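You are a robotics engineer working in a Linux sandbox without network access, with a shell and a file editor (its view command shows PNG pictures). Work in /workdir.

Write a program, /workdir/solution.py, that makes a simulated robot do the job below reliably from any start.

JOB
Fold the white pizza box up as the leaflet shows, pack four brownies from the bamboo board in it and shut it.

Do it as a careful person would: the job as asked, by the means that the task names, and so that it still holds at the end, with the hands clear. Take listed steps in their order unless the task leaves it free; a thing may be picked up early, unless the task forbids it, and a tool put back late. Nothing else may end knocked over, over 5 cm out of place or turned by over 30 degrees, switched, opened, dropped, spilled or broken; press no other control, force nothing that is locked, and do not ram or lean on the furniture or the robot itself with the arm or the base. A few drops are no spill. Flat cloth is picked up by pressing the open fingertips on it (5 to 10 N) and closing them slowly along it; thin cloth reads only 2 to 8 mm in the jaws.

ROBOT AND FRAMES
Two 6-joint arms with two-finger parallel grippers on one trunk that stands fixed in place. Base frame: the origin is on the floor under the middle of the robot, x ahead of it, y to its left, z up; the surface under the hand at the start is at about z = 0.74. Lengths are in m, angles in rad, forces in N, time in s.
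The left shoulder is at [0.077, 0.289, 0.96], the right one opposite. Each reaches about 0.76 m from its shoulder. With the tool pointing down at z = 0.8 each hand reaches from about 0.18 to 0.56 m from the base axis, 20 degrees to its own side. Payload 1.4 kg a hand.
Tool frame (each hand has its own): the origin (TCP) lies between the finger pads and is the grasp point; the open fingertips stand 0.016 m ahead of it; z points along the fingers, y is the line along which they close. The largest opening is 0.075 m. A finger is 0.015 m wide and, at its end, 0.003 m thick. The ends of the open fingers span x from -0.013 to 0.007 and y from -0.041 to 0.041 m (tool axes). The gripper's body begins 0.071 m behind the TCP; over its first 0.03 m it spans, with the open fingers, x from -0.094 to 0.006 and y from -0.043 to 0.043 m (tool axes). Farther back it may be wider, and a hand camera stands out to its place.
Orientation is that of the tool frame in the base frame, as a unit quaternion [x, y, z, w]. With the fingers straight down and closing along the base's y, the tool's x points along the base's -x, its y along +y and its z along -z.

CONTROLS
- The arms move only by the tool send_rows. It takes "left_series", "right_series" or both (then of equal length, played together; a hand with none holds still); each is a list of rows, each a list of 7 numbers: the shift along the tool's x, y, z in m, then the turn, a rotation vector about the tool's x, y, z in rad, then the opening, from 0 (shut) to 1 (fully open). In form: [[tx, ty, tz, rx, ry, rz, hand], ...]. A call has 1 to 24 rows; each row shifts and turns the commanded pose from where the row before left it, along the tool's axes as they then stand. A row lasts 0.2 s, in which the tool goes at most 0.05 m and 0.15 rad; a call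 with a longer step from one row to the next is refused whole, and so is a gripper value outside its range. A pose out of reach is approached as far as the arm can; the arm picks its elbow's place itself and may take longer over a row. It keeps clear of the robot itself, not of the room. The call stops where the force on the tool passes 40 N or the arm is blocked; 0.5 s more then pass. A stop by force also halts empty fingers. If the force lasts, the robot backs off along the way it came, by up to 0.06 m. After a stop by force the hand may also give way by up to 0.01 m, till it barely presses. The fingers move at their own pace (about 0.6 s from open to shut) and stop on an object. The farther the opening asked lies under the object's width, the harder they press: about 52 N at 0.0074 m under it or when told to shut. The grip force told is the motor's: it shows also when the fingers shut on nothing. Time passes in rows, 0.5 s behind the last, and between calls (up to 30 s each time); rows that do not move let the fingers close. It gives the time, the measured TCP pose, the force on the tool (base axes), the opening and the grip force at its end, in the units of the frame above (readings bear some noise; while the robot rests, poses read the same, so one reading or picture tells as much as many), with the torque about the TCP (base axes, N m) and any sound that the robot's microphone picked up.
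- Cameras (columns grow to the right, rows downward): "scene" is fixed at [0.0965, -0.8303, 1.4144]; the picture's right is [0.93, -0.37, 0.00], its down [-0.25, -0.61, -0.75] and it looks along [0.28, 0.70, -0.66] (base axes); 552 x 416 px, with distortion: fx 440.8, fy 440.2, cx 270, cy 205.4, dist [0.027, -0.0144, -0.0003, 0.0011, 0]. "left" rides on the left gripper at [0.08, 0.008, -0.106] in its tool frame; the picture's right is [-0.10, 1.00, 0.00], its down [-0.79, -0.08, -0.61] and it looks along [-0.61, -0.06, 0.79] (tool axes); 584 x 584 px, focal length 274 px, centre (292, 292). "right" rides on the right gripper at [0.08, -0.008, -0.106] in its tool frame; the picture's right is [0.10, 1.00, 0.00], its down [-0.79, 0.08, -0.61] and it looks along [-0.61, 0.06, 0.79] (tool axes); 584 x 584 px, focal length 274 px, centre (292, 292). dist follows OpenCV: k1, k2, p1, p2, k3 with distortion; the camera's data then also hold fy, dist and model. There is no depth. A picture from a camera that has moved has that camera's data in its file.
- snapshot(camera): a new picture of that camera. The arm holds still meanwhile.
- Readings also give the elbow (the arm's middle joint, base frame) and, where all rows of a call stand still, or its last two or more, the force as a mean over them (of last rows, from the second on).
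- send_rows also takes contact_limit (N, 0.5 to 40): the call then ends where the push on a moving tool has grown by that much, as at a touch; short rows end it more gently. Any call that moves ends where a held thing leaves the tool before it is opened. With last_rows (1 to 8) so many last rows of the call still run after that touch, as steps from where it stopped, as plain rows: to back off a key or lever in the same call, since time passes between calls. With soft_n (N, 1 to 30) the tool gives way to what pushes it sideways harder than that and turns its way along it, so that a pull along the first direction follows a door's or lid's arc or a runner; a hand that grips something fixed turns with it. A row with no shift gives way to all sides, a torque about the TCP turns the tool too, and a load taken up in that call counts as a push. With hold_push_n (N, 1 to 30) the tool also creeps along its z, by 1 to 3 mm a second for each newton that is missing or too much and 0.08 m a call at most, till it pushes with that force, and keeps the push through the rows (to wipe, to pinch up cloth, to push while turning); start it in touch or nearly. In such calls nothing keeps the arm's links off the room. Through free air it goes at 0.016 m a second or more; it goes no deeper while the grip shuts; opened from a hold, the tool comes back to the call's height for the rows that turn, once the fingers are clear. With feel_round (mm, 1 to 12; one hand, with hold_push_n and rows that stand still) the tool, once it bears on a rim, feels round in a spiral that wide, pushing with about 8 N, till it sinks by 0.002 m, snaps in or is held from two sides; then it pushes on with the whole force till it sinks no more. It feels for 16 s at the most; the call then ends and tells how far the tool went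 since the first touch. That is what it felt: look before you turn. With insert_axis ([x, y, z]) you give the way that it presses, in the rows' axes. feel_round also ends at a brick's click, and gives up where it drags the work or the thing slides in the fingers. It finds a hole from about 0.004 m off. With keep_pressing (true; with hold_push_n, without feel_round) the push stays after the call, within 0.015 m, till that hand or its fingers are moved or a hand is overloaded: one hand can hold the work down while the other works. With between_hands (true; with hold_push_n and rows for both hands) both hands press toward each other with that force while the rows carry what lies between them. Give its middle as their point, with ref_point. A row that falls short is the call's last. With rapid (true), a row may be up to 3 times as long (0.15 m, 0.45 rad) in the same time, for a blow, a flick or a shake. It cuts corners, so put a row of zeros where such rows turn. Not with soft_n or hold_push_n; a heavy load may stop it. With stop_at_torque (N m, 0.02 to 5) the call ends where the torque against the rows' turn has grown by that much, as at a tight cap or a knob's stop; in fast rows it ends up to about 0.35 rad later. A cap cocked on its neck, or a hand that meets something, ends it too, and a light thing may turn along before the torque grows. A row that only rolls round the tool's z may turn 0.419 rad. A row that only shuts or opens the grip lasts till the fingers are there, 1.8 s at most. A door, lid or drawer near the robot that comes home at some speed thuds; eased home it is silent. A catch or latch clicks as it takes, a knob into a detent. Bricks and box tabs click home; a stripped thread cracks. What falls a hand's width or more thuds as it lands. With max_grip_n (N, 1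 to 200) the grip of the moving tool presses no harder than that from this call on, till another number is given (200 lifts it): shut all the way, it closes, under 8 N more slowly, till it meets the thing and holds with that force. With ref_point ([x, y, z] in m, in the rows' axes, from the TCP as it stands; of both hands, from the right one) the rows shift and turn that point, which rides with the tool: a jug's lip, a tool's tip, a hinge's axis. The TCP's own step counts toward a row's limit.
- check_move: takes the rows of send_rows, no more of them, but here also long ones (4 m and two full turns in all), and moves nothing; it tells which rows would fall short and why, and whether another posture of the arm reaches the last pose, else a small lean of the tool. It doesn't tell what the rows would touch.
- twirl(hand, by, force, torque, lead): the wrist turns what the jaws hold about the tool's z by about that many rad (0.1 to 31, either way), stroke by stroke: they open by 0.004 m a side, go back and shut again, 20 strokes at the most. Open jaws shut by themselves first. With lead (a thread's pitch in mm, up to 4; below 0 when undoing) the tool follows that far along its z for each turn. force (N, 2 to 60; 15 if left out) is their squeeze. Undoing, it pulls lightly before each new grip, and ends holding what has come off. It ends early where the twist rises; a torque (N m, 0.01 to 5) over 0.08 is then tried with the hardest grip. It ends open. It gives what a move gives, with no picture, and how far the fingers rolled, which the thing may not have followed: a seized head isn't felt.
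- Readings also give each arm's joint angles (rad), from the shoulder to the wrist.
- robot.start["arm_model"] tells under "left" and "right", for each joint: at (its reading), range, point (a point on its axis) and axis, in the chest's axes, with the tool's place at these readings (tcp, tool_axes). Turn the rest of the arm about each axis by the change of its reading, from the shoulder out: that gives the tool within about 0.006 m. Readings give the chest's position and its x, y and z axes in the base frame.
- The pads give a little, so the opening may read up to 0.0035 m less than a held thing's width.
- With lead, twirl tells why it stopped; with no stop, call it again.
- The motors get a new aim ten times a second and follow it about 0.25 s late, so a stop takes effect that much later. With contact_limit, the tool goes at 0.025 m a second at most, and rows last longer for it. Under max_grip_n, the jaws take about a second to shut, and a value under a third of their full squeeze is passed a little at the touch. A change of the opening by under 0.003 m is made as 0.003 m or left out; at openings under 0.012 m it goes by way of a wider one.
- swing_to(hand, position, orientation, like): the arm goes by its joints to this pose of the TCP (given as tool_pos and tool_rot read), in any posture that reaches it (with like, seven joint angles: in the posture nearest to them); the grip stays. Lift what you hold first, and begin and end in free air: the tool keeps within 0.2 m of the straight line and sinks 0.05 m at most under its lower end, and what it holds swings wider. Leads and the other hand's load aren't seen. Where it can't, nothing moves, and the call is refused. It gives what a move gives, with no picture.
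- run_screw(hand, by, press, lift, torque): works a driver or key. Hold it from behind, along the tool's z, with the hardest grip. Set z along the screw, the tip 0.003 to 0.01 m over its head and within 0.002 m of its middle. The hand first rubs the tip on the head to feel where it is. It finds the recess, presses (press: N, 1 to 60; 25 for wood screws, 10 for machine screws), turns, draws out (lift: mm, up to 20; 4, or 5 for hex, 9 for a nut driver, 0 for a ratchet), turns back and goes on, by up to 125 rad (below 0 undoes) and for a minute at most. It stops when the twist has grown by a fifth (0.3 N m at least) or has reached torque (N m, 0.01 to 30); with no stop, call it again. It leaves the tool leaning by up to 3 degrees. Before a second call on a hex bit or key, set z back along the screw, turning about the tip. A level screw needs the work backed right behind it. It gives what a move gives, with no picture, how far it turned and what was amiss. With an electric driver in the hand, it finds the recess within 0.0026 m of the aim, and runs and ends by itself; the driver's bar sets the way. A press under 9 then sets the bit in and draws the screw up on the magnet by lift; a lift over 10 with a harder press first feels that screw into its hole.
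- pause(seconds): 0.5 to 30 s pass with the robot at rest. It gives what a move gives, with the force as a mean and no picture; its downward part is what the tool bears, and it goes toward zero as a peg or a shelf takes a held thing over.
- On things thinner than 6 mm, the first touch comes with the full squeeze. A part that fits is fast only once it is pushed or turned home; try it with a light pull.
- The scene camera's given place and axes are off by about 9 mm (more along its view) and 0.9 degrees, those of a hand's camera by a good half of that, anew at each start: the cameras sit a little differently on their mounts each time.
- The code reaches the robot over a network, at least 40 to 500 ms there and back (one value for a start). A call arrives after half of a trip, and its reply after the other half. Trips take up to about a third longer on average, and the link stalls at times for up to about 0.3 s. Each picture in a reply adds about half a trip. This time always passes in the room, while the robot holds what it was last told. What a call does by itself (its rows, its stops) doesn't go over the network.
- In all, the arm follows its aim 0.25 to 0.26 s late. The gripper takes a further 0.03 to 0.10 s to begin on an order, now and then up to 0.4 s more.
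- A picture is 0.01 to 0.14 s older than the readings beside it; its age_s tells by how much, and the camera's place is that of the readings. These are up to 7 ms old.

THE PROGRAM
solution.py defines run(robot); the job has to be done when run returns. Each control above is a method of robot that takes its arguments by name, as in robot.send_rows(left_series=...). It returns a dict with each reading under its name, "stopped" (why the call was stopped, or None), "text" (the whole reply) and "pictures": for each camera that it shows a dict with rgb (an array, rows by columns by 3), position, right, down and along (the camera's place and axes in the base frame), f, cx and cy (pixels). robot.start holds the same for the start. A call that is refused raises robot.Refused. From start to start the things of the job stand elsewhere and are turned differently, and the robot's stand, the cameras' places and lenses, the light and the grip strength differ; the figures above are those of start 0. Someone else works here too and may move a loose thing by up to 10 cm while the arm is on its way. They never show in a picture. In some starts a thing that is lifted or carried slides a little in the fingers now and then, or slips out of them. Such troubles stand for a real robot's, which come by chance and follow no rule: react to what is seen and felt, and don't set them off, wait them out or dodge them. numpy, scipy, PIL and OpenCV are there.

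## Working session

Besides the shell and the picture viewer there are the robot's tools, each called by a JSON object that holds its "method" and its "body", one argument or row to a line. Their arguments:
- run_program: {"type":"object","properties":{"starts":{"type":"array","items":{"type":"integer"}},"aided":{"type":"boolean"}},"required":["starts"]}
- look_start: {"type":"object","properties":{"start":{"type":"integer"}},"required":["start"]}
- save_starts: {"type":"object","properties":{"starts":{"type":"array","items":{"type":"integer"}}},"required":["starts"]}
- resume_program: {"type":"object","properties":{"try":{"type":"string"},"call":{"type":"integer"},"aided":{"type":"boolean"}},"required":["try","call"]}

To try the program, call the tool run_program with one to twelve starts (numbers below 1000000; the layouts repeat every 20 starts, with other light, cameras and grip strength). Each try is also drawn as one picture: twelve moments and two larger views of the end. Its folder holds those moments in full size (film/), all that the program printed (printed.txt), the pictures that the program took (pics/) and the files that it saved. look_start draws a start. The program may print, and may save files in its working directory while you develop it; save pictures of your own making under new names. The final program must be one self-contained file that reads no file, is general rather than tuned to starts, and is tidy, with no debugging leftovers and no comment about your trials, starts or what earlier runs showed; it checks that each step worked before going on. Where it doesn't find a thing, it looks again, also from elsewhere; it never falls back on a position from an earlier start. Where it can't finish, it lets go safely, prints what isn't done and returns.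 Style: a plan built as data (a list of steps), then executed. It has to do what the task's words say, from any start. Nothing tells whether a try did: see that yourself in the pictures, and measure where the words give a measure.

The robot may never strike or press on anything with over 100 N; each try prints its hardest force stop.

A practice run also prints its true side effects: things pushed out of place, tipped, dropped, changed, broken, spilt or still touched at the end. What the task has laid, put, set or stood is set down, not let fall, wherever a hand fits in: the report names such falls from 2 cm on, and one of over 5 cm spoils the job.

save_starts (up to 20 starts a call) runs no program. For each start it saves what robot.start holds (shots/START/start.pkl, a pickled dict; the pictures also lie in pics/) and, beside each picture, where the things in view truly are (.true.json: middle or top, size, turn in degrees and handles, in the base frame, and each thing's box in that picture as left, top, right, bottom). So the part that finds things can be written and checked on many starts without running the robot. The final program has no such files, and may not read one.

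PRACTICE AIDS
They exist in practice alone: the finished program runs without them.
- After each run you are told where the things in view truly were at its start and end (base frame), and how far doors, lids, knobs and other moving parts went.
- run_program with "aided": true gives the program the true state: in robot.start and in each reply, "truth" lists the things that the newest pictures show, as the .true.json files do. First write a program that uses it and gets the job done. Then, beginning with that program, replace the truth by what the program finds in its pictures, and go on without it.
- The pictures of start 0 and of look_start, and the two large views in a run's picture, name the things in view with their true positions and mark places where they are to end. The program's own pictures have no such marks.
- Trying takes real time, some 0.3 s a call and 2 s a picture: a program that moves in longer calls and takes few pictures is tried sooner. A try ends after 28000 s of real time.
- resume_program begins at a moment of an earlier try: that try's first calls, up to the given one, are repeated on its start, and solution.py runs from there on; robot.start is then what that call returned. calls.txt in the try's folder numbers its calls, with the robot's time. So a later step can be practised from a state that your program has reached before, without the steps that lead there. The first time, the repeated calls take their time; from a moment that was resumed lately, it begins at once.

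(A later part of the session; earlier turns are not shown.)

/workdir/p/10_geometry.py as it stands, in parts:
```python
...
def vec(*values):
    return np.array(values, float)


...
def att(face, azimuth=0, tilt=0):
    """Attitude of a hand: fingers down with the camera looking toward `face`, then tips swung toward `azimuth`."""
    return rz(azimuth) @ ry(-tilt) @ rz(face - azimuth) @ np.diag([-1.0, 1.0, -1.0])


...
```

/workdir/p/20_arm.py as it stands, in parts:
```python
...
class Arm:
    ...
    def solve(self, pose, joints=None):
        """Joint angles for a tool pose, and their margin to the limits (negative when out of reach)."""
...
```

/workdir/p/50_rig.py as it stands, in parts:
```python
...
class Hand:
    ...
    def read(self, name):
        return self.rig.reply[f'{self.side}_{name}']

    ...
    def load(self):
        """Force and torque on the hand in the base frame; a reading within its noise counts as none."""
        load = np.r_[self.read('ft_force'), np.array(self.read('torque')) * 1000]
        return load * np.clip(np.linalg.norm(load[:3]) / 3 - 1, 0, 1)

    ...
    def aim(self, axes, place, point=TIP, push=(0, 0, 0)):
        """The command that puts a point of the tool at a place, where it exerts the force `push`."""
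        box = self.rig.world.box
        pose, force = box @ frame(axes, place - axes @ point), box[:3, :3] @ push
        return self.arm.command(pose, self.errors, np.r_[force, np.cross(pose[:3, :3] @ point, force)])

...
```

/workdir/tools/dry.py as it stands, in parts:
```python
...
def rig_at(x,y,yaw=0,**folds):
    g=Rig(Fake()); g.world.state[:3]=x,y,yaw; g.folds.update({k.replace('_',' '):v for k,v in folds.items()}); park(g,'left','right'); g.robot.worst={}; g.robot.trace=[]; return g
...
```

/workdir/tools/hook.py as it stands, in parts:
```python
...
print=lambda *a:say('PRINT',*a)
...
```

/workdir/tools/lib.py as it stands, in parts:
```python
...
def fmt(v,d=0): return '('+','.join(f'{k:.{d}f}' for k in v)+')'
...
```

```bash
cd /workdir; cat p/85_lid.py p/90_pack.py p/95_shut.py p/99_plan.py; cat tools/hook.py tools/extra.py; cat tmp/t13.py
```

```text
# ---------------------------------------------------------------- the lid

WING_PLACE, LID_PLACE = (393, -150), (380, -140)
BEHIND_LID = (att(-50, -30, 15), vec(0, -360, 215))
# How the lid can rest: raised, sprung back from a push, or with its flap inside the box.
LID_DOUBT = (pairs(span('back', 0, 40), span('lid', 0, 0)) + pairs(span('back', 44, 68), span('lid', 4, 60, 8))
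             + pairs(span('back', 84, 92), span('lid', 60, 92)))


def crease_wing(rig, name):
    centre(rig, WING_PLACE, 11)
    raise_flap(rig, name)
    fold_over(rig, name, 80)


def crease_flap(rig):
    centre(rig, WING_PLACE, 18)
    raise_flap(rig, 'flap')


def look_at_lid(rig):
    """The right hand looks at the lid from the side, where its angles show best."""
    rig.right.travel(PARKED['right'], opening=OPEN, max_grip_n=200)
    must_look(rig.right, LID_DOUBT)


def raise_lid(rig):
    """The left hand tips the box so that the right one gets under the lid, which it then lifts with the back wall."""
    left, right, axes, point = rig.left, rig.right, att(-105, 75, 45), vec(7, 0, 16)

    def under(back, lid, out=1):
        place = rig.place('lid', (0, -288), out, {'back': back, 'lid': lid})
        return right.aim(axes, vec(0, place[1], max(place[2], 35)), point)

    if rig.folds['back'] > 20:
        return
    slide(rig, WING_PLACE, 65)
    hold_front(rig, LID_PLACE)
    beyond = right.aim(att(-80, 70, 15), vec(0, -365, 120))
    right.travel(beyond, opening=0, max_grip_n=10)
    left.go(*[front_grip(left, tilt) for tilt in (5, 10, 15)], turn=3)
    right.go(right.aim(att(-100, 70, 35), vec(0, -345, 40)), right.aim(axes, vec(0, -310, 35)),
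             right.aim(axes, vec(0, -283, 35)), stride=15)
    left.go(*[front_grip(left, tilt) for tilt in (10, 5, 0)], front_grip(left, 0, 0, 4), turn=3)
    right.go(*[under(*folds) for folds in between((5, 5), (45, 13), 5) + between((45, 13), (82, 16), 5)], stride=15)
    right.go(*[under(*folds) for folds in between((82, 16), (40, 6), 5)], under(28, 0, 25), stride=20)
    right.go(right.aim(att(-100, 70, 35), vec(0, -325, 60)), beyond)
    right.travel(right.aim(*BEHIND_LID))
    release_front(left)
    rig.folds.update(back=30, lid=0)
    look_at_lid(rig)
    if rig.folds['back'] < 20:
        raise Setback('the lid did not come up')


# ---------------------------------------------------------------- brownies

CARRY = att(-90, -90, 32)
SIDE, THICKNESS, BOARD = 50, 20, 12
TOP = 46.8                  # how wide a brownie's top shows
SLOTS = [vec(32, -18), vec(-32, -18), vec(32, 42), vec(-32, 42)]
# Base-frame places from which the left hand searches the board and the table around it.
LOOKOUTS = [(385, 90, 900), (385, 200, 900), (470, 120, 900), (310, 120, 900), (385, 0, 900)]


def brownie_tops(view):
    """Mask of what is reddish brown, without the much darker side faces."""
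    red, green, blue = np.moveaxis(cv2.GaussianBlur(view.rgb, (0, 0), 1.3), -1, 0)
    redness = np.log(red + 20) - 1.5 * np.log(green + 20) + 0.5 * np.log(blue + 20)
    square = np.ones((5, 5))
    brown = cv2.morphologyEx((redness > np.median(redness) + 0.09).astype(np.uint8), cv2.MORPH_OPEN, square)
    nearby = cv2.dilate(cv2.medianBlur(red * brown, 5), np.ones((41, 41)))
    tops = cv2.morphologyEx(brown * (red > 0.45 * nearby) * (view.clear > 0.5), cv2.MORPH_CLOSE, np.ones((3, 3)))
    return cv2.morphologyEx(tops, cv2.MORPH_OPEN, square)


def brownies_in(view, camera, levels):
    """Pose in the box frame of the bottom of each brownie in a view; its size tells on which level it lies."""
    eye, found = camera[:3, 3], []
    for contour in cv2.findContours(brownie_tops(view), cv2.RETR_EXTERNAL, cv2.CHAIN_APPROX_NONE)[0]:
        rays, fits = view.rays(contour[:, 0].astype(float)) @ camera[:3, :3].T, []
        if len(rays) < 60 or rays[:, 2].max() > -0.2:
            continue
        for level in levels:
            outline = (eye[:2] + rays[:, :2] * (level + THICKNESS - eye[2]) / rays[:, 2:]).astype(np.float32)
            middle, sides, yaw = cv2.minAreaRect(outline)
            if min(sides) > TOP - 11 and max(sides) < TOP + 25 and cv2.contourArea(outline) > 0.7 * np.prod(sides):
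                axes = rz(yaw)[:2, :2]
                away = np.clip((middle - eye[:2]) @ axes / SIDE, -1, 1)         # the far edges are the sure ones
                middle = middle + axes @ (away * (np.array(sides) - TOP) / 2)
                misfit = abs(sides[np.abs(away).argmin()] - TOP)
                fits.append((misfit, frame(rz((yaw + 45) % 90 - 45), (*middle, level))))
        if fits:
            found.append(min(fits, key=lambda fit: fit[0])[1])
    return found


def in_box(pose):
    return np.abs(pose[:2, 3]).max() < 80


def packed_brownies(rig):
    """Looks into the box."""
    hover(rig.left, CARRY, vec(0, 10, 105), opening=68)
    return [pose for pose in brownies_in(*rig.left.sight(), [CARD]) if in_box(pose)]


def next_brownie(rig):
    """The nearest brownie outside the box."""
    hand = rig.left
    for place in LOOKOUTS:
        hand.travel(frame(CARRY, place), opening=68, max_grip_n=200)
        found = [pose for pose in brownies_in(*hand.sight(), [BOARD]) if not in_box(pose) and pose[1, 3] > 95]
        if found:
            return min(found, key=lambda pose: pose[1, 3])
    raise Setback('no further brownie was found')


def astride(hand, brownie, height):
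    """The jaws on both sides of a brownie, or so much higher."""
    return hand.aim(brownie[:3, :3] @ CARRY, apply(brownie, (0, -3, 5 + height)))


def pick_up(hand, brownie):
    levels = [CARD] if in_box(brownie) else [BOARD, 0]
    for _ in range(4):
        hand.travel(astride(hand, brownie, 62), opening=66, max_grip_n=200)
        found = brownies_in(*hand.sight(), levels)
        if not found:
            raise Setback('the brownie was lost from sight')
        before, brownie = brownie, min(found, key=lambda pose: np.linalg.norm(pose[:2, 3] - brownie[:2, 3]))
        if np.linalg.norm(before[:2, 3] - brownie[:2, 3]) < 20:
            break
    hand.settle(brownie[:3, :3] @ CARRY, apply(brownie, (0, -3, 29)), tolerance=2, opening=62, stride=20)
    hand.shift(-24 * UP, stride=10)
    hand.grip(SIDE + 4)
    hand.grip(SIDE - 4.5)                   # about 3 N; the jaws would overshoot a shorter step
    hand.rig.pause(0.5)
    if not hand.holding or hand.width > SIDE + 5:
        raise Setback('the brownie is not between the fingers')
    return brownie


def set_down(hand, brownie, slot):
    """Carries a gripped brownie to a slot; it passes just above the front wall."""
    goal, clear = frame(np.eye(3), (*slot, CARD)), 25 if in_box(brownie) else 66
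    hand.rig.carrying = True
    hand.go(astride(hand, brownie, 12), stride=8)
    way = [] if in_box(brownie) else [astride(hand, frame(np.eye(3), (slot[0], 125, 0)), clear)]
    hand.go(astride(hand, brownie, clear - brownie[2, 3]), *way, astride(hand, goal, clear - CARD), stride=25)
    hand.settle(CARRY, vec(slot[0], slot[1] - 3, CARD + 30), tolerance=2, stride=15)
    hand.shift(-26 * UP, stride=8)
    hand.rig.carrying = False
    hand.grip(hand.width + 8)
    hand.go(hand.aim(CARRY, vec(slot[0], slot[1] + 25, 85)), stride=20)


def pack(rig, count):
    """Sees to it that so many brownies lie in the box, each in a slot."""
    for _ in range(count + 2):
        packed = packed_brownies(rig)
        gaps = np.array([[np.abs(pose[:2, 3] - slot).max() for slot in SLOTS] for pose in packed]).reshape(-1, 4)
        if len(packed) == 4 or len(packed) >= count and gaps.min(1).max() < 8:
            return
        free = np.flatnonzero((gaps >= 8).all(0))
        if len(packed) and gaps.min(1).max() >= 8:
            stray = gaps.min(1).argmax()
            brownie, slot = packed[stray], free[gaps[stray, free].argmin()]
        else:
            brownie, slot = next_brownie(rig), free[0]
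        set_down(rig.left, pick_up(rig.left, brownie), SLOTS[slot])
    raise Setback('the brownies do not lie in their places')


# ---------------------------------------------------------------- shutting the box

POKING, ON_RIM = att(0, -90, 50), vec(0, 81, 53.5)
BRACING = (att(0, 90, 41), vec(0, -93.5, 32), pad(-1, 64))


def leaning(tilt):
    """Attitude of the left hand over the lid; it leans outward for the sake of its wrist."""
    return att(0, -90, tilt) @ ry(-22)


def hold_rim(rig):
    hand = rig.left
    hover(hand, POKING, vec(0, 115, 100), opening=0)
    hand.go(hand.aim(POKING, ON_RIM + 10 * UP), stride=12)
    Bearing(hand).land((POKING, ON_RIM, TIP), 18)
    if hand.where()[2] < 42:
        raise Setback('the fingers slipped off the rim')


def swing_lid_over(rig):
    """The right hand's upper finger pushes the lid over from behind, and its lower one braces the back wall."""
    hand, rest = rig.right, dict(rig.folds)

    def behind(panel, back, lid, along, tilt, width, out=1.5):
        folds, azimuth = {'back': back, 'lid': max(lid, rest['lid'])}, np.interp(tilt, (42, 55), (90, 70))
        place = rig.place(panel, (0, PANELS[panel][1][1] - along), out, folds)
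        push = spring(max(folds[panel] - rest[panel], 0), along) * (1 if panel == 'lid' else (tilt - 35) / 20)
        return hand.aim(att(azimuth - 90, azimuth, tilt), place, pad(1 if panel == 'lid' else -1, width + 3),
                        push * rig.normal(panel, folds))

    if rest['back'] < 40:
        panel, way = 'lid', [(rest['back'], 0, 140, 55, 0), (90, 15, 110, 55, 0), (90, 22, 75, 55, 30),
                             (90, 32, 55, 52, 64), (90, 48, 52, 46, 64), (90, 62, 50, 41, 64)]
    else:                   # the wings of a lid that has been bent before would land on the back ears
        panel, way = 'back', [(rest['back'], 0, 42, 55, 0), (90, 0, 44, 55, 0), (90, 0, 45, 55, 30),
                              (90, 0, 40, 52, 64), (90, 0, 31, 41, 64)]
    hand.travel(hand.aim(*BEHIND_LID), hand.aim(att(-30, 60, 35), vec(0, -340, 85)), opening=0, max_grip_n=200)
    hand.go(behind(panel, *way[0], 25))
    hand.go(behind(panel, *way[0]), stride=10)
    for start, end in zip(way, way[1:]):
        stages = between(start, end, 4)
        hand.go(*[behind(panel, *stage) for stage in stages], opening=[stage[4] for stage in stages], stride=10, turn=4)
        peek(rig)
    rig.folds.update(back=90, lid=59)


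def tuck_flap(rig):
    """One finger of the left hand lowers the lid while the other bends the flap in behind the front wall."""
    left, right, lever, width = rig.left, rig.right, 22, 36

    def astride_edge(lid, flap, height=0):
        folds = {'lid': lid, 'flap': flap}
        place = rig.place('flap', (0, -313.4 - lever), 0.5, folds)
        below = (place - rig.place('lid', (0, -313.4), 0.5, folds)) @ rig.normal('lid', folds)
        return leaning(np.degrees(np.arcsin(below / width)) + lid - 90), place + height * UP, pad(1, width)

    left.go(left.aim(POKING, ON_RIM), left.aim(POKING, ON_RIM + (0, 6, 8)), stride=5)
    left.go(left.aim(POKING, vec(0, 135, 80)), left.aim(POKING, vec(0, 125, 135)), stride=15)
    must_look(left, pairs(span('lid', 40, 76, 2), span('flap', 24, 68)), moved=10)
    if rig.folds['back'] + rig.folds['lid'] < 141:
        raise Setback('the lid did not come over')
    start, leads = (rig.folds['lid'], rig.folds['flap']), {left: np.zeros(3), right: np.zeros(3)}
    left.go(left.aim(POKING, vec(0, 120, 165)), left.aim(*astride_edge(*start, 22)), opening=width - 3)
    left.go(left.aim(*astride_edge(*start)), stride=8)
    for lid, flap in between(start, (71, 75), 3) + between((71, 75), (73, 106), 3) + between((73, 106), (80, 106), 3):
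        folds = {'lid': lid, 'flap': flap}
        push = max(flap - start[1], 0) * 2.6 / lever * rig.normal('flap', folds) + 2 * rig.normal('lid', folds)
        goals = {left: (*astride_edge(lid, flap), push), right: (*BRACING, vec(0, -push[1], -2))}
        rig.send({hand: hand.rows([hand.aim(axes, place + leads[hand], point, force)], None, 5, 3)
                  for hand, (axes, place, point, force) in goals.items()})
        for hand, (_, place, point, _) in goals.items():
            leads[hand] = np.clip(leads[hand] + (0, 0.6, 0.6) * (place - hand.where(point)), -10, 10)
        peek(rig)


def press_lid(rig):
    """The finger on the lid presses it home while the other lets the flap go."""
    left, right, lead = rig.left, rig.right, 0

    def spot(lid):
        return rig.place('lid', (0, -279), 0.5, {'lid': lid})

    def on_lid(lid, tilt, width, height=0, force=2.5):
        return left.aim(leaning(tilt), spot(lid) + height * UP, pad(-1, width + 3), -force * UP)

    rig.send({left: left.rows([on_lid(82, 20, 37), on_lid(83, 8, 43), on_lid(84, -5, 50)], [37, 43, 50], 5, 4),
              right: right.rows([right.aim(*BRACING, vec(0, 3, -2))], None, 4)})
    peek(rig)
    for lid in (88, 90.5, 90.5, 90.5):
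        left.go(on_lid(lid, -8, 50, lead), stride=4)
        lead = np.clip(lead + 0.7 * (spot(lid) - left.where(pad(-1, 53)))[2], -12, 3)
        peek(rig)
    left.go(on_lid(90, -8, 50, 5, 0), stride=4)
    left.go(on_lid(90, 10, 50, 60, 0))
    right.shift((0, -10, 5))
    right.shift(-100 * BRACING[0][:, 2])
    park(rig, 'right')
    rig.folds.update(lid=90, flap=90)


def lid_is_shut(rig):
    return rig.folds['back'] > 82 and rig.folds['back'] + rig.folds['lid'] > 175


def shut(rig):
    if not lid_is_shut(rig):
        centre(rig, LID_PLACE, 25)
        look_at_lid(rig)
        hold_rim(rig)
        swing_lid_over(rig)
        tuck_flap(rig)
        press_lid(rig)
    hover(rig.left, CARRY, vec(0, 95, 160), LID_DOUBT, opening=OPEN)
    if not lid_is_shut(rig):
        look_at_lid(rig)
    if not lid_is_shut(rig):
        raise Setback('the lid has not stayed shut')
    park(rig, 'left', 'right')
# ---------------------------------------------------------------- the plan

PLAN = [
    ('find the blank', survey),
    ('raise the near side wall', raise_wall, 'near wall'),
    ('raise the far side wall', raise_wall, 'far wall'),
    *[(f'fold the {ear} in', fold_ear, ear) for ear in EARS],
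    ('crease the rim', curl_inner_wall),
    ('raise the front wall', raise_front),
    ('roll the inner wall over the ears and seat its tabs', lock_front),
    ('fold the far wing in', crease_wing, 'far wing'),
    ('fold the near wing in', crease_wing, 'near wing'),
    ('fold the flap in', crease_flap),
    ('raise the back wall and the lid', raise_lid),
    *[(f'pack brownie {count}', pack, count) for count in (1, 2, 3, 4)],
    ('shut the lid', shut),
]
ATTEMPTS = 4
# Hands, attitudes and base-frame places from which the box is searched after a setback.
OVERVIEWS = [('left', CARRY, (380, -50, 905)), ('right', att(45, 45, 15), (320, -300, 980)),
             ('left', att(-70, -70, 15), (340, -50, 950))]


def let_go(rig):
    """Sets down what is carried, frees both hands and parks them."""
    with suppress(Setback, rig.robot.Refused):
        if rig.carrying and rig.left.holding:
            rig.left.shift((5 - rig.left.where()[2]) * UP, stride=8, contact_limit=8)
    rig.carrying = False
    for hand in rig.hands:
        with suppress(Setback, rig.robot.Refused):
            if hand.where()[2] < 140:
                ease_off(hand, 0)
                hand.grip(min(hand.width + 12, OPEN) if rig.locked else OPEN)
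                hand.shift(40 * UP - 50 * hand.pose[:3, 2], stride=15)
        with suppress(Setback, rig.robot.Refused):
            hand.stopped = True
            park(rig, hand.side)


def take_stock(rig):
    """Finds the box anew, with the folds that may have sprung back."""
    doubts = []
    if rig.locked:
        doubts = [LID_DOUBT]
    elif rig.folds['inner'] > 30:
        doubts = [span('far wall', 48, 88), span('near wall', 48, 88),
                  pairs(span('front', 0, 90, 5), FLAPS['inner wall'].doubt(30, 180)[::2])]
    for side, axes, place in OVERVIEWS:
        hand = getattr(rig, side)
        with suppress(Setback, rig.robot.Refused):
            hand.travel(frame(axes, place), opening=OPEN, max_grip_n=200)
            seen = hand.look(*doubts, moved=20)
            park(rig, side)
            if seen:
                return
    raise Setback('the box was not found again')


def carry_out(rig, purpose, step, *details):
    """Does one step of the plan, starting it afresh after a setback; tells whether it is done."""
    for attempt in range(ATTEMPTS):
        try:
            if attempt and step is not survey:
                take_stock(rig)
            step(rig, *details)
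            return True
        except (Setback, rig.robot.Refused) as trouble:
            print(f'Could not {purpose}: {trouble}.')
            let_go(rig)
    return False


def run(robot):
    rig = Rig(robot)
    for number, step in enumerate(PLAN):
        if not carry_out(rig, *step):
            print('Not done:', '; '.join(purpose for purpose, *_ in PLAN[number:]))
            return
    print('The box is folded, packed and shut.')
import pickle as _pk, sys as _sys, base64 as _b64, traceback as _tb
_KEY={'far wall':'left side','near wall':'right side','far front ear':'left front ear','near front ear':'right front ear','far back ear':'left back ear','near back ear':'right back ear','front':'front wall','rim':'wall top','inner':'inner wall','back':'back wall','lid':'lid','far wing':'left lid wing','near wing':'right lid wing','flap':'lid flap'}
_SH=dict(zip(_KEY,'F N Ff Nf Fb Nb fr rim in bk lid Fw Nw flap'.split()))
class _D: log=[]; n=0; ang=dict.fromkeys(_KEY,0.); shown={}; truth=[]; box=None; shots=[]; states={}; data=[]; step=''; t=0; gauge=None
def say(*a): _D.log.append(' '.join(map(str,a))); open('log.txt','w').write('\n'.join(_D.log)+'\n')
print=lambda *a:say('PRINT',*a)
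def fmt(v,d=0): return '('+','.join(f'{k:.{d}f}' for k in v).replace('-0,','0,')+')'
def _news():
    now={_SH[k]:f'{v:.0f}'.replace('-0','0') for k,v in _D.ang.items()}
    if _D.box: b=_D.box; now['box']=f"{fmt(np.array(b['centre'][:2])*1000)}{(b['yaw']+360)%360-180:.0f}"+(f"t{b['tilt']}" if b['tilt'] else '')
    out=' '.join(f'{k}={v}' for k,v in now.items() if v!=_D.shown.get(k,'0')); _D.shown.update(now); return out
def _caller():
    f=_sys._getframe(2); own=('play','roll','pinned','go','grip','shift','travel','settle','send','land','look','must_look','hover','_send','_look','_obs','<listcomp>','ease_off','servo')
    first=None
    while f and f.f_code.co_name in own:
        if f.f_code.co_name in('travel','settle','land','grip','ease_off','servo'): first=f.f_code.co_name
        f=f.f_back
    return (first+':' if first else '')+f.f_code.co_name[:9]
class _Robot:
    def __init__(s,r): s.r=r; s.start=r.start; s.Refused=r.Refused; s.note(r.start)
    def note(s,r):
        _D.truth=r.get('truth') or []; th={t['name'].replace('white pizza box ',''):t for t in _D.truth}; _D.t=r.get('time',_D.t)
        _D.ang.update({k:th[v]['now'] for k,v in _KEY.items() if v in th}); _D.box=th.get('white pizza box',_D.box); _D.live={k for k,v in _KEY.items() if v in th}; return r
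    def __getattr__(s,k):
        def f(**kw):
            r=s.note(getattr(s.r,k)(**kw)); _D.n+=1
            x=[l for l in r['text'].split('\n') if not l.startswith(('left_','right_','chest','time','left joints','right joints','stops so'))]
            if x and k=='send_rows': say('   !',' / '.join(x)[:200])
            return r
        return f
_aim0=Hand.aim
def _aim(s,axes,place,point=TIP,push=(0,0,0)): s._pt=point; s._pl=np.array(place,float); s._ax=axes; return _aim0(s,axes,place,point,push)
Hand.aim=_aim
_send0=Rig.send
def _send(g,rows,**kw):
    c=_caller()
    try: _send0(g,rows,**kw)
    finally:
        for h in rows:
            p=h.where(getattr(h,'_pt',TIP)); _D.data.append((_D.step,c,h.side,h.commanded,h.read_pose,h.joints,h.read('ft_force'),h.read('torque')))
            if (not c.startswith(('travel','land','ease_off','settle')) or VERBOSE or c.startswith('travel') and np.linalg.norm(h.force)>6):
                e=f"e{fmt(p-h._pl)} r{fmt(np.degrees(rotvec(h.pose[:3,:3]@h._ax.T)))}" if hasattr(h,'_pl') else ''
                say(f"{_D.n} {c} {h.side[0].upper()}{fmt(p)} {e} F{fmt(h.force)} w{h.width:.0f} g{h.read('grip_force'):.0f} |",_news())
Rig.send=_send
_snap0=Hand.snap
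def _snap(s):
    r=_snap0(s); _D.cur=dict(n=_D.n,step=_D.step,cam=s.side,png=cv2.imencode('.png',r[0]['rgb'])[1],pic={k:v for k,v in r[0].items() if k!='rgb'},last={k:v for k,v in s.rig.reply.items() if k not in('pictures','truth')},truth=_D.truth,ang=dict(_D.ang),live=_D.live,box=_D.box)
    _D.shots.append(_D.cur); return r
Hand.snap=_snap
_obs0=World.observe
def _obs(w,side,camera_at,view,doubts=()):
    before=w.state[:3].copy(); f0=dict(w.folds)
    if not _D.step.startswith('survey'): _D.cur.update(state=w.state.copy(),cov=w.covariance[:3,:3].copy(),folds=f0,doubts=doubts)
    m=_obs0(w,side,camera_at,view,doubts); bad=''
    if not _D.step.startswith('survey'):
        _D.cur.update(after=w.state[:3].copy(),est=dict(w.folds))
        if _D.truth: bad=' '.join(f'{_SH[k]}~{w.folds[k]:.0f}/{_D.ang[k]:.0f}' for k in _KEY if abs(w.folds[k]-_D.ang[k])>3 and k in _D.live)
        else: bad=' '.join(f'{_SH[k]}~{w.folds[k]:.0f}' for k in _KEY if abs(w.folds[k]-f0[k])>2.5)
        say(f'{_D.n} look {side[0].upper()}',f'{m.found:.0f}/{m.sought:.0f} s{m.surprise:.0f}' if m else 'FAILED','d'+fmt(w.state[:3]-before),'sd'+fmt(np.sqrt(np.diag(w.covariance)[:3]),1),bad,'|',_news())
        if TRUE_FOLDS: _true(w)
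    elif not m or m.found<0.85*m.sought or m.surprise>15: say('survey',side,f'{m.found:.0f}/{m.sought:.0f} s{m.surprise:.0f}' if m else 'FAILED')
    return m
World.observe=_obs
def _true(w):
    w.folds.update({k:max(v,0) for k,v in _D.ang.items()})
    if w.folds['rim']>72 and w.folds['front']>85: w.folds.update(LOCKED)
def _keep(g): return _b64.b64encode(_pk.dumps(dict(model=g._model,state=g.world.state.tolist(),cov=g.world.covariance.tolist(),folds={k:float(v) for k,v in g.world.folds.items()},hands=[(h.commanded.tolist(),float(h.opening)) for h in g.hands],reads=[h.read_pose.tolist() for h in g.hands],ang=_D.ang,memo=getattr(g,'memo',None)))).decode()
def peek(rig,*cams):
    for c in cams or ('scene',): rig.robot.snapshot(camera=c)
    say('   ',_news())
    if TRUE_FOLDS: _true(rig.world)
def _begin(robot):
    r=_Robot(robot); S=None
    if STATE:
        now=r.pause(seconds=0.5)
        S=min((_pk.loads(_b64.b64decode(k)) for k in STATE),key=lambda S:sum(np.abs(np.array(c)[:3,3]-np.array(now[h+'_tool_pos'])*1000).sum() for h,c in zip(('left','right'),S.get('reads') or [c for c,o in S['hands']])))
        r.start={**now,'arm_model':S['model']}
    g=Rig(r); g._model=r.start['arm_model']
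    if S:
        g.world.state=np.array(S['state']); g.world.covariance=np.array(S['cov']); g.world.folds=S['folds']; _D.ang={**S['ang'],**{k:_D.ang[k] for k in _D.live}}
        if g.folds['rim']>72 and g.folds['front']>85: g.folds.update(LOCKED)
        for h,(c,o) in zip(g.hands,S['hands']): h.commanded=np.array(c); h.opening=o
        if S['memo'] is not None: g.memo=S['memo']
    return g
def _mark(g,name):
    _D.step=name; _D.states[_D.n]=_keep(g); say('==',name,f'@{_D.n} t{_D.t:.0f}')
def _end(g):
    _mark(g,'end'); peek(g); _D.states['n']=_D.n
    for k in ('states','shots','data'): _pk.dump(getattr(_D,k),open(k+'.pkl','wb'))
def run(robot):
    g=_begin(robot)
    try:
        for step in STEPS:
            _mark(g,' '.join(map(str,(step[0].__name__,*step[1:]))))
            if not carry_out(g,step[0].__name__,*step): break
    except Setback as e: say('SETBACK',e)
    except Exception: say(_tb.format_exc()[-700:])
    _end(g)
STATE=None; TRUE_FOLDS=False; VERBOSE=False

ALL=[(survey,),(raise_wall,'near wall'),(raise_wall,'far wall'),*[(fold_ear,e) for e in EARS],(curl_inner_wall,),(raise_front,),(lock_front,),(crease_wing,'far wing'),(crease_wing,'near wing'),(crease_flap,),(raise_lid,),*[(pack,n) for n in (1,2,3,4)],(shut,)]
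def FROM(a,b=None):
    N=[' '.join(map(str,(s[0].__name__,*s[1:]))) for s in ALL]; i=[k for k,n in enumerate(N) if n.startswith(a)][0]
    return ALL[i:[k for k,n in enumerate(N) if n.startswith(b)][-1]+1 if b else None]
def grip_test(rig):
    hand=rig.left; park(rig,'right'); Rig.send=_send0
    hand.travel(frame(CARRY,LOOKOUTS[0]),opening=68)
    B=[p for p in brownies_in(*hand.sight(),[BOARD]) if p[1,3]>95]
    rd=lambda:f"{hand.width:.1f}/{hand.read('grip_force'):.1f}"
    for rnd,(final,lim) in enumerate(((46,200),(45.5,200))*5):
        for b in B:
            hand.travel(astride(hand,b,62),opening=66,max_grip_n=200)
            b=min(brownies_in(*hand.sight(),[BOARD]),key=lambda p:np.linalg.norm(p[:2,3]-b[:2,3]))
            hand.settle(b[:3,:3]@CARRY,apply(b,(0,-3,29)),tolerance=2,opening=62,stride=20); hand.shift(-24*UP,stride=10)
            o=[]
            for w in (54,final): hand.grip(w,lim); o.append(rd())
            pass
            hand.go(astride(hand,b,12),stride=8); o.append(rd())
            hand.go(astride(hand,b,40),astride(hand,nudged(b,vec(0,-60,0,0,0,0)),40),astride(hand,b,25),stride=25); o.append(rd())
            hand.settle(b[:3,:3]@CARRY,apply(b,(0,-3,30)),tolerance=2,stride=15); hand.shift(-26*UP,stride=8); o.append(rd())
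            hand.grip(56); hand.go(astride(hand,b,62),stride=20); say('G',final,*o[1:])
exec(open('tools/dry.py').read())
import base64
for run in ('076_start219','076_start245'):
    S=pickle.load(open(f'runs/{run}/states.pkl','rb')); k=sorted(n for n in S if n!='n')[9]; st=pickle.loads(base64.b64decode(S[k]))
    g=rig_at(383,-156,-1); g.world.state[3:]=st['state'][3:]; h=g.right; ax=att(-70,145,15)
    print(fmt(np.degrees(h.errors[:6]),1),fmt(h.errors[6:9]),[ (round(np.degrees(h.arm.solve(h.aim(ax,vec(*p)))[1])), fmt(np.degrees(h.arm.solve(h.aim(ax,vec(*p)))[0]))) for p in ((95,-40,85),(85,40,78))])
```

```bash
cd /workdir; cat tools/dry.py; cat tmp/t11.py; ./lg 076_start219 "== lock_front" | head -70
```

```text
exec(open('/workdir/tools/lib.py').read())
def gap(a,b):
    d=np.linalg.norm(a[:,None,:3]-b[None,:,:3],axis=2)-a[:,None,3]-b[None,:,3]; i=np.unravel_index(d.argmin(),d.shape); return d[i],i
def panel_gap(sp,poses,names):
    out={}
    for n in names:
        p=apply(inverse(poses[n]),sp[:,:3]); c=A(PANELS[n][3]); nm=(np.roll(c,-1,0)-c)[:,::-1]*(1,-1)*_handed(c); nm=nm/np.linalg.norm(nm,axis=1)[:,None]
        o=np.maximum((p[:,:2]@nm.T-(c*nm).sum(1)).max(1),0); out[n]=(np.hypot(o,p[:,2]-1.4)-1.4-sp[:,3])
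    return out
class Fake:
    def __init__(s,k=0):
        s.start={k:v for k,v in start(k).items() if k!='pictures'}; s.P={h:pose_of(s.start,h) for h in ARMS}; s.q={h:joints_of(s.start,h) for h in ARMS}; s.w={h:75. for h in ARMS}; s.worst={}; s.n=0; s.trace=[]; s.sp={}
        for h in ARMS: s.upd(h)
    def upd(s,h):
        s.q[h],m=ARMS[h].solve(s.P[h],s.q[h]); s.sp[h]=ARMS[h].spheres(s.q[h],s.P[h],s.w[h]); return m
    def note(s,k,v,x=''):
        if v<s.worst.get(k,(1e9,))[0]: s.worst[k]=(round(float(v)),s.who,x)
    def reply(s):
        r={'text':'','stopped':None}
        for h in ARMS:
            q=np.zeros(7); q[JOINTS]=s.q[h]; r.update({h+'_tool_pos':s.P[h][:3,3]/1000,h+'_tool_rot':Rot.from_matrix(s.P[h][:3,:3]).as_quat(),h+'_joint angles':q,h+'_width':s.w[h]/1000,h+'_ft_force':np.zeros(3),h+'_torque':np.zeros(3),h+'_grip_force':0})
        return r
    def send_rows(s,left_series=None,right_series=None,**kw):
        f=sys._getframe(1)
        while f.f_code.co_name in('send','go','travel','grip','shift','play','roll','settle','<listcomp>'): f=f.f_back
        s.who=f'{f.f_code.co_name}:{f.f_lineno}'; s.n+=1
        for i in range(len(left_series or right_series)):
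            for h,S in (('left',left_series),('right',right_series)):
                if S is None: continue
                r=A(S[i]); assert np.linalg.norm(r[:3])<=0.05 and np.linalg.norm(r[3:6])<=0.15,(s.who,r)
                s.P[h]=s.P[h]@frame(rotation(r[3:6]),r[:3]*1000); s.w[h]=r[6]*75; m=s.upd(h); sp=s.sp[h]
                s.note('joint '+h[0],np.degrees(m),fmt(np.degrees(s.q[h]))); big=sp[sp[:,3]>16]; s.note('table '+h[0],(big[:,2]-big[:,3]-740).min())
                k=sp[:39]; s.note('platform '+h[0],(np.hypot(np.maximum(k[:,0]-180,0),np.maximum(k[:,2]-890,0))-k[:,3]).min())
                k=sp; s.note('leaflet '+h[0],(620+0.3*(k[:,2]-740)-k[:,0]-k[:,3]).min())
            g,i=gap(s.sp['left'],s.sp['right']); s.note('arms',g,(int(i[0]),int(i[1]))); s.trace.append((s.who,{h:s.P[h] for h in ARMS},dict(s.w),dict(s.sp)))
        return s.reply()
    def pause(s,seconds): return s.reply()
class _M: found=sought=100; seen=lambda s,n:100
Hand.look=lambda s,*a,**k:_M()
Arm.command=lambda s,p,e,f:p
Arm.true_pose=lambda s,q,e,l=0:s.forward(q)[0]
Bearing.land=lambda s,st,f:s.hand.go(s.hand.aim(*st))
Bearing.go=lambda s,sts,push,lead_in=(),**o:s.hand.go(*[s.hand.aim(*st) for st in sts],**{'stride':5,'turn':3,**o})
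def rig_at(x,y,yaw=0,**folds):
    g=Rig(Fake()); g.world.state[:3]=x,y,yaw; g.folds.update({k.replace('_',' '):v for k,v in folds.items()}); park(g,'left','right'); g.robot.worst={}; g.robot.trace=[]; return g
def trial(g,fn,*a,lim=15):
    g.robot.worst={}; g.robot.trace=[]
    try: fn(g,*a)
    except Setback as e: print('SETBACK',e)
    print(fn.__name__,*a,{k:v for k,v in g.robot.worst.items() if v[0]<lim or k=='arms'})
exec(open('tools/dry.py').read())
g=rig_at(380,-155,0,far_wall=52,near_wall=88,far_back_ear=92,near_back_ear=98,far_front_ear=92,near_front_ear=92,front=50,rim=10,inner=60)
g.left.travel(near_wall_grip(g.left,3,1.4,0,8))
trial(g,press_back_ears,lim=25)
== lock_front @390 t717
393 look L 144/150 s0 d(-1,-2,0) fr~49/52 rim~17/4 in~55/62
394 hold_near L(-81,26,6) e(1,1,1) F(0,-1,1) w50 g0
395 hold_near L(-81,22,8) e(5,-3,3) r(-1,-1,0) F(2,-3,0) w3 g16 | N=88 Ff=89 box=(381,-217)-2
396 grip:hold_near L(-82,22,7) e(4,-3,2) r(-1,-1,0) F(-1,2,1) w2 g20 | N=89
397 drag L(-81,24,24) e(2,-1,0) r(0,0,-1) F(-1,1,1) w2 g20 | N=88 box=(369,-164)-2
398 lock_fron L(-80,21,8) e(5,-4,5) r(-1,-1,0) F(0,1,15) w2 g20
400 look R 149/154 s2 d(3,-1,-1) fr~47/52 rim~17/4 in~55/62
401 press_bac R(81,-86,71) e(-1,4,6) r(1,0,0) F(-3,1,4) w74 g0 | Fb=94
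402 press_bac R(43,-89,48) e(4,1,5) r(1,-1,0) F(1,1,14) w74 g0 | F=92 Fb=88
403 press_bac R(-7,-88,50) e(0,2,6) r(1,2,-1) F(6,0,31) w72 g0 | N=91 Fb=86 Nb=99
404 press_bac R(-9,-86,51) e(-2,4,7) r(2,1,-1) F(0,1,32) w73 g0 | N=90
405 release_n L(-75,24,6) e(2,-1,-1) r(-1,0,0) F(1,-1,-1) w25 g0 | Fb=87
406 release_n L(-76,27,88) e(0,2,0) F(0,-1,-1) w25 g0 | N=91
408 look L 128/167 s1 d(2,0,0) rim~14/4 in~54/62
409 roll_inne L(-29,130,44) e(1,1,2) F(-2,3,0) w75 g0
410 roll_inne L(-32,95,55) e(-2,2,5) r(0,1,0) F(-2,7,6) w75 g0 | Ff=90 Nb=100 fr=90 rim=5
411 roll_inne L(-31,91,41) e(-1,-2,1) r(0,0,-1) F(1,4,-1) w75 g0 | Fb=88 box=(368,-164)-2
412 roll_inne L(-33,86,45) e(-3,-7,5) r(-1,1,-1) F(-1,3,0) w52 g2 | N=92 Fb=90 Nb=105 bk=1 box=(366,-167)-1t1
413 roll_inne L(-34,86,42) e(-4,-7,2) r(-2,1,-1) F(1,2,3) w46 g1 | Fb=91 rim=7 in=81 bk=0 box=(366,-167)0
414 roll_inne L(-36,91,37) e(-6,-2,-2) r(-1,2,0) F(-2,6,0) w43 g1 | rim=10 in=105
415 roll_inne L(-33,87,21) e(-3,-6,-1) r(-2,1,0) F(1,0,4) w28 g1 | rim=14 in=132
416 roll_inne L(-29,84,22) e(1,-9,4) r(-2,0,1) F(1,-1,9) w17 g21 | Nf=91 Nb=106 fr=91 rim=25 in=135
417 roll_inne L(-32,86,19) e(-2,-7,1) r(-2,1,1) F(-3,1,5) w17 g11 | rim=30 in=133
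418 grip:roll_inne L(-31,85,20) e(-1,-8,2) r(-2,1,1) F(-2,0,5) w16 g9
421 seat_tabs R(-10,-70,99) e(0,-10,46) F(1,0,-1) w74 g0 | Nf=90 Fb=92 Nb=98 rim=33 in=131
PRINT Could not lock_front: a pose is out of reach of the right hand.
424 grip:let_go L(-30,80,25) e(1,-2,1) F(1,-2,-1) w28 g2 | F=86 N=86 fr=90 rim=23 in=122 box=(366,-163)-1
425 let_go L(-51,82,109) e(-19,0,84) F(-1,0,0) w28 g2 | fr=89 rim=22 in=118 bk=1 box=(350,-152)1t12
430 grip:let_go R(-10,-70,105) e(0,0,1) F(0,0,-1) w74 g0 | F=84 N=85 Ff=89 Nf=89 in=111 bk=2 lid=2 box=(315,107)-8t24
431 let_go R(-9,-107,177) e(1,-36,73) r(-1,0,0) F(-1,0,-1) w74 g0 | N=84 Fb=72
435 look L FAILED d(0,0,0) F~93/54 Fb~87/72 | F=54 Ff=86 bk=-1 lid=-1 flap=1 box=(275,136)-5t17
438 look R FAILED d(0,0,0) F~93/54 N~90/58 Nf~94/86 Fb~87/72 fr~90/52 rim~60/14 in~120/78 | N=58 Nf=86 fr=52 rim=14 in=78
441 look L FAILED d(0,0,0) F~93/54 Fb~87/72
== crease_wing far wing @442 t904
444 look R FAILED d(0,0,0) F~89/54 N~89/58 Ff~90/86 Nf~90/86 Fb~87/72 fr~90/52 rim~80/14 in~100/78
PRINT Could not crease_wing: the box was not where it was looked for.
449 grip:let_go R(101,-239,71) e(0,-2,1) F(1,0,-1) w75 g0
450 let_go R(100,-236,159) e(-1,1,89) F(-2,2,-2) w75 g0
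454 look L FAILED d(0,0,0) F~89/54 Ff~90/86 Fb~87/72
457 look R FAILED d(0,0,0) F~89/54 N~89/58 Ff~90/86 Nf~90/86 Fb~87/72 fr~90/52 rim~80/14 in~100/78
460 look L FAILED d(0,0,0) F~89/54 Ff~90/86 Fb~87/72
463 look R FAILED d(0,0,0) F~89/54 N~89/58 Ff~90/86 Nf~90/86 Fb~87/72 fr~90/52 rim~80/14 in~100/78
PRINT Could not crease_wing: the box was not where it was looked for.
468 grip:let_go R(100,-234,68) e(-1,0,-1) F(0,1,0) w75 g0
469 let_go R(101,-235,156) e(-1,0,86) F(0,0,-1) w75 g0
473 look L FAILED d(0,0,0) F~89/54 Ff~90/86 Fb~87/72
476 look R FAILED d(0,0,0) F~89/54 N~89/58 Ff~90/86 Nf~90/86 Fb~87/72 fr~90/52 rim~80/14 in~100/78
479 look L FAILED d(0,0,0) F~89/54 Ff~90/86 Fb~87/72
482 look R FAILED d(0,0,0) F~89/54 N~89/58 Ff~90/86 Nf~90/86 Fb~87/72 fr~90/52 rim~80/14 in~100/78
PRINT Could not crease_wing: the box was not where it was looked for.
487 grip:let_go R(104,-234,70) e(0,1,-1) F(1,1,0) w75 g0
488 let_go R(104,-235,160) e(0,0,89) F(-1,1,-2) w75 g0
492 look L FAILED d(0,0,0) F~89/54 Ff~90/86 Fb~87/72
495 look R FAILED d(0,0,0) F~89/54 N~89/58 Ff~90/86 Nf~90/86 Fb~87/72 fr~90/52 rim~80/14 in~100/78
498 look L FAILED d(0,0,0) F~89/54 Ff~90/86 Fb~87/72
501 look R FAILED d(0,0,0) F~89/54 N~89/58 Ff~90/86 Nf~90/86 Fb~87/72 fr~90/52 rim~80/14 in~100/78
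PRINT Could not crease_wing: the box was not where it was looked for.
506 grip:let_go R(104,-236,71) e(1,0,-1) F(2,0,-1) w75 g0
507 let_go R(103,-236,158) e(-1,0,86) F(0,-1,0) w75 g0
== end @509 t1205
 
```

```bash
cd /workdir; cat p/30_blank.py | sed -n 1,70p; grep -n "def \|^class " p/40_vision.py; ls runs/076_start231; sed -n 1,5p runs/076_start231/calls.txt | cut -c1-200
```

```text
# ---------------------------------------------------------------- the blank

CARD = 2.8


def _panels():
    """name: (parent, point on its crease, axis of its crease, outline, numbers of the outline's cut sides)."""
    panels = {
        'floor': (None, None, None, [(-86.5, -91.5), (86.5, -91.5), (86.5, 91.5), (-86.5, 91.5)], ()),
        'front': ('floor', (0, 91.5), (1, 0), [(-88.8, 91.5), (88.8, 91.5), (88.8, 139.7), (-88.8, 139.7)], (1, 3)),
        'rim': ('front', (0, 139.7), (1, 0), [(-84.6, 139.7), (84.6, 139.7), (84.6, 146.5), (-84.6, 146.5)], (1, 3)),
        'inner': ('rim', (0, 146.5), (1, 0), [(-84.6, 146.5), (84.6, 146.5), (81.2, 192.8), (-81.2, 192.8)], (1, 3)),
        'back': ('floor', (0, -91.5), (-1, 0), [(86.5, -91.5), (-86.5, -91.5), (-86.5, -140), (86.5, -140)], (1, 3)),
        'lid': ('back', (0, -140), (-1, 0), [(81.2, -140), (-81.2, -140), (-81.2, -313.4), (81.2, -313.4)], ()),
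        'flap': ('lid', (0, -313.4), (-1, 0), [(77.7, -313.4), (-77.7, -313.4), (-66, -353.3), (66, -353.3)],
                 (1, 2, 3)),
    }
    halves = {
        'wall': ('floor', (86.5, 0), (0, -1), [(86.5, 88.2), (86.5, -88.2), (135, -88.2), (135, 88.2)], (2,)),
        'front ear': ('wall', (0, 88.2), (1, 0),
                      [(90.5, 88.2), (133, 88.2), (133, 128.2), (123, 148.2), (90.5, 148.2)], (1, 2, 3, 4)),
        'back ear': ('wall', (0, -88.2), (-1, 0),
                     [(133, -88.2), (90.1, -88.2), (90.1, -144.2), (123, -144.2), (133, -124.2)], (1, 2, 3, 4)),
        'wing': ('lid', (81.2, 0), (0, -1),
                 [(81.2, -145.8), (81.2, -307.6), (122.4, -291.3), (122.4, -190), (109, -165.5), (100.5, -155.4),
                  (91.4, -148.8)], (1, 2, 3, 4, 5, 6)),
    }
    for side, sign in (('far', 1), ('near', -1)):
        for name, (parent, point, axis, outline, cut) in halves.items():
            parent = f'{side} {parent}' if parent in halves else parent
            panels[f'{side} {name}'] = (parent, (sign * point[0], point[1]), (axis[0], sign * axis[1]),
                                        [(sign * u, v) for u, v in outline], cut)
    return panels


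PANELS = _panels()
NAMES = list(PANELS)
HINGES = NAMES[1:]
# The folds that the seated tabs hold fast.
LOCKED = {'front': 89.9, 'rim': 80.1, 'inner': 99.9, 'far wall': 88.9, 'near wall': 88.9,
          'far front ear': 89.9, 'near front ear': 89.9}


def _handed(outline):
    """1 for an outline that runs anticlockwise, else -1."""
    (a, b), (c, d) = np.subtract(outline[1], outline[0]), np.subtract(outline[2], outline[1])
    return np.sign(a * d - b * c)


def _edge_samples():
    """Points along the cuts and creases of the flat blank: place, outward normal, panel number, crease or not."""
    lines = [('inner', (a, v), (b, v), 1, False)
             for a, b, v in ((81, 66, 192.8), (64, 32, 195.6), (31, -31, 192.8), (-32, -64, 195.6), (-66, -81, 192.8))]
    for a, b in ((29.7, 66), (-66, -29.7)):
        lines += [('floor', (b, 82.7), (a, 82.7), 1, False), ('floor', (a, 87), (b, 87), 1, False)]
    for name in HINGES:
        outline, cut = PANELS[name][3:]
        lines += [(name, outline[i], outline[(i + 1) % len(outline)], _handed(outline), i == 0) for i in (0, *cut)]
    samples = []
    for name, start, end, handed, crease in lines:
        length = np.linalg.norm(np.subtract(end, start))
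        along = np.subtract(end, start) / length
        for distance in np.arange(2.5, length - 1, 3.0):
            samples.append((*(start + distance * along), *(handed * along[::-1] * (1, -1)), NAMES.index(name), crease))
    samples = np.array(samples)
    return samples[:, :2], samples[:, 2:4], samples[:, 4].astype(int), samples[:, 5] > 0


EDGE_PLACE, EDGE_NORMAL, EDGE_PANEL, EDGE_IS_CREASE = _edge_samples()

8:def sample(image, pixels):
13:def camera_pose(picture):
18:def fingertip_pixel(picture, guess):
35:def mount_shift(picture, mount, width):
49:class View:
52:    def __init__(self, picture, spheres):
64:    def rays(self, pixels):
68:    def pixels(self, points):
73:    def project(self, outline, cameras, chosen):
85:    def edge_maps(self, slack):
103:    def score(self, outline, cameras, chosen, slack):
111:    def nearest_edges(self, pixels, normals, white, reach):
127:class Match:
130:    def __init__(self, view, camera, folds, expected, covariance):
162:    def slopes(self, view, outline, used, normals, loose):
177:    def merit(self):
181:    def good(self):
185:def span(name, low, high, stride=4):
190:def pairs(first, second):
194:def camera_grid(camera, reach, turn, stride):
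196:    def steps(limit, size):
204:def best_guesses(view, grid, alternatives, believed, count, wide=False):
222:def best_match(view, camera, covariance, folds, doubts):
234:class World:
239:    def __init__(self):
245:    def box(self):
248:    def errors(self, side):
251:    def set_mount(self, side, shift):
255:    def fix_arms(self):
258:    def unsettle(self, shift, turn):
262:    def linearise(self, side, camera_at, state):
264:        def camera(values):
273:    def absorb(self, side, camera_at, match):
285:    def observe(self, side, camera_at, view, doubts=()):
calls.txt
data.pkl
film
film.png
log.txt
pics
printed.txt
shots.pkl
solution.py
states.pkl
1 0.1 s snapshot
2 0.2 s snapshot
3 1.3 s send_rows
4 4.9 s send_rows
5 5.0 s snapshot
```

```bash
cd /workdir; ./b "*ALL"; cat > tmp/t13.py <<'E'
exec(open('tools/dry.py').read().replace("Arm.command=lambda s,p,e,f:p\n",""))
import base64
for run in ('076_start219','076_start245'):
    S=pickle.load(open(f'runs/{run}/states.pkl','rb')); k=sorted(n for n in S if n!='n')[9]; st=pickle.loads(base64.b64decode(S[k]))
    for box in ((383,-156,-1),(370,-164,-2),(362,-167,0)):
        g=rig_at(*box); g.world.state[3:]=st['state'][3:]; h=g.right; ax=att(-70,145,15)
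        print(box,[ (round(np.degrees(h.arm.solve(h.aim(ax,vec(*p)))[1]),1), fmt(np.degrees(h.arm.solve(h.aim(ax,vec(*p)))[0]))) for p in ((95,-40,85),(85,40,78),(66,85.5,72),(66,85.5,53))])
print(np.degrees(h.arm.limits).round())
E
python3 tmp/t13.py; cat tools/lib.py | head -30
```

```text
(383, -156, -1) [(np.float64(2.0), '(3,59,53,86,81,73)'), (np.float64(3.5), '(13,60,52,84,79,83)'), (np.float64(7.6), '(19,58,57,80,78,89)'), (np.float64(10.9), '(19,60,59,77,78,89)')]
(370, -164, -2) [(np.float64(5.3), '(2,55,61,83,81,73)'), (np.float64(8.0), '(12,55,61,80,79,83)'), (np.float64(11.7), '(18,54,65,76,78,89)'), (np.float64(14.9), '(18,55,67,73,78,89)')]
(362, -167, 0) [(np.float64(5.9), '(2,54,63,82,81,71)'), (np.float64(9.1), '(12,54,65,79,79,81)'), (np.float64(13.0), '(18,52,69,75,78,87)'), (np.float64(16.2), '(18,54,70,72,78,87)')]
(383, -156, -1) [(np.float64(3.8), '(3,60,51,84,81,78)'), (np.float64(6.4), '(13,60,52,82,79,87)'), (np.float64(10.6), '(19,59,56,77,78,93)'), (np.float64(13.8), '(19,60,58,74,78,93)')]
(370, -164, -2) [(np.float64(8.2), '(2,55,61,80,81,78)'), (np.float64(10.9), '(12,55,61,77,79,87)'), (np.float64(14.6), '(18,54,65,73,78,93)'), (np.float64(17.8), '(18,56,66,70,78,93)')]
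(362, -167, 0) [(np.float64(8.8), '(3,54,63,79,81,76)'), (np.float64(12.0), '(13,54,64,76,79,86)'), (np.float64(15.9), '(19,52,68,72,78,92)'), (np.float64(19.1), '(19,54,70,69,78,92)')]
[[-148.  173.]
 [ -88.  118.]
 [   2.  175.]
 [ -88.   88.]
 [   2.  178.]
 [-118.  118.]]
import os,sys,glob,pickle,time; os.chdir('/workdir')
for _f in sorted(glob.glob('/workdir/p/*.py')): exec(compile(open(_f).read(),_f,'exec'))
from PIL import Image
from scipy.spatial.transform import Rotation as Rot
np.set_printoptions(precision=2,suppress=True,linewidth=200); A=np.array
def fmt(v,d=0): return '('+','.join(f'{k:.{d}f}' for k in v)+')'
def start(k): return pickle.load(open(f'/workdir/shots/{k}/start.pkl','rb'))
_s=start(0); ARMS={h:Arm(_s['arm_model'][h],frame(A(_s['chest axes']).T,A(_s['chest position'])*1000)) for h in ('left','right')}
def pose_of(last,h): return frame(Rot.from_quat(last[h+'_tool_rot']).as_matrix(),A(last[h+'_tool_pos'])*1000)
def joints_of(last,h): return ARMS[h].solve(pose_of(last,h),A(last[h+'_joint angles'])[JOINTS])[0]
def shots(run):
    S=pickle.load(open(f'/workdir/runs/{run}/shots.pkl','rb'))
    for s in S: s['pic']['rgb']=cv2.imdecode(s['png'],1)
    return S
def overlay(view,m,k=1):
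    im=view.rgb.astype(np.uint8).copy(); im[view.clear<0.5]=im[view.clear<0.5]//2+A([0,0,70],np.uint8); im=cv2.resize(im,None,fx=k,fy=k)
    if m is None or not m.sought: return im
    o=Outline(m.folds,m.camera[:3,3]); px=view.project(o,m.camera[None],slice(None))[0][0]
    for j in np.flatnonzero(m.weights>0): cv2.circle(im,tuple(np.rint((px[j]+.5)*k-.5).astype(int).tolist()),1,(0,200,0) if m.hits[j] else (255,0,0),-1)
    return im
def sheet(ims,cols,scale=1):
    ims=[cv2.resize(i,None,fx=scale,fy=scale,interpolation=cv2.INTER_AREA) for i in ims]; H=max(i.shape[0] for i in ims); W=max(i.shape[1] for i in ims)
    o=np.zeros((H*-(-len(ims)//cols),W*cols,3),np.uint8)
    for n,i in enumerate(ims): o[n//cols*H:n//cols*H+i.shape[0],n%cols*W:n%cols*W+i.shape[1]]=i
    Image.fromarray(o).save('/workdir/tmp/a.png')
def see(w,h,pic,last):
    q=joints_of(last,h); M=inverse(pose_of(last,h))@camera_pose(pic); cam=lambda e:ARMS[h].true_pose(q,e)@nudged(M,e[11:])
    sp=np.vstack([ARMS[k].spheres(joints_of(last,k),ARMS[k].true_pose(joints_of(last,k),w.errors(k)),last[k+'_width']*1000) for k in ARMS])
    sp[:,:3]=apply(inverse(cam(w.errors(h))),sp[:,:3]); return View(pic,sp),cam,M
```

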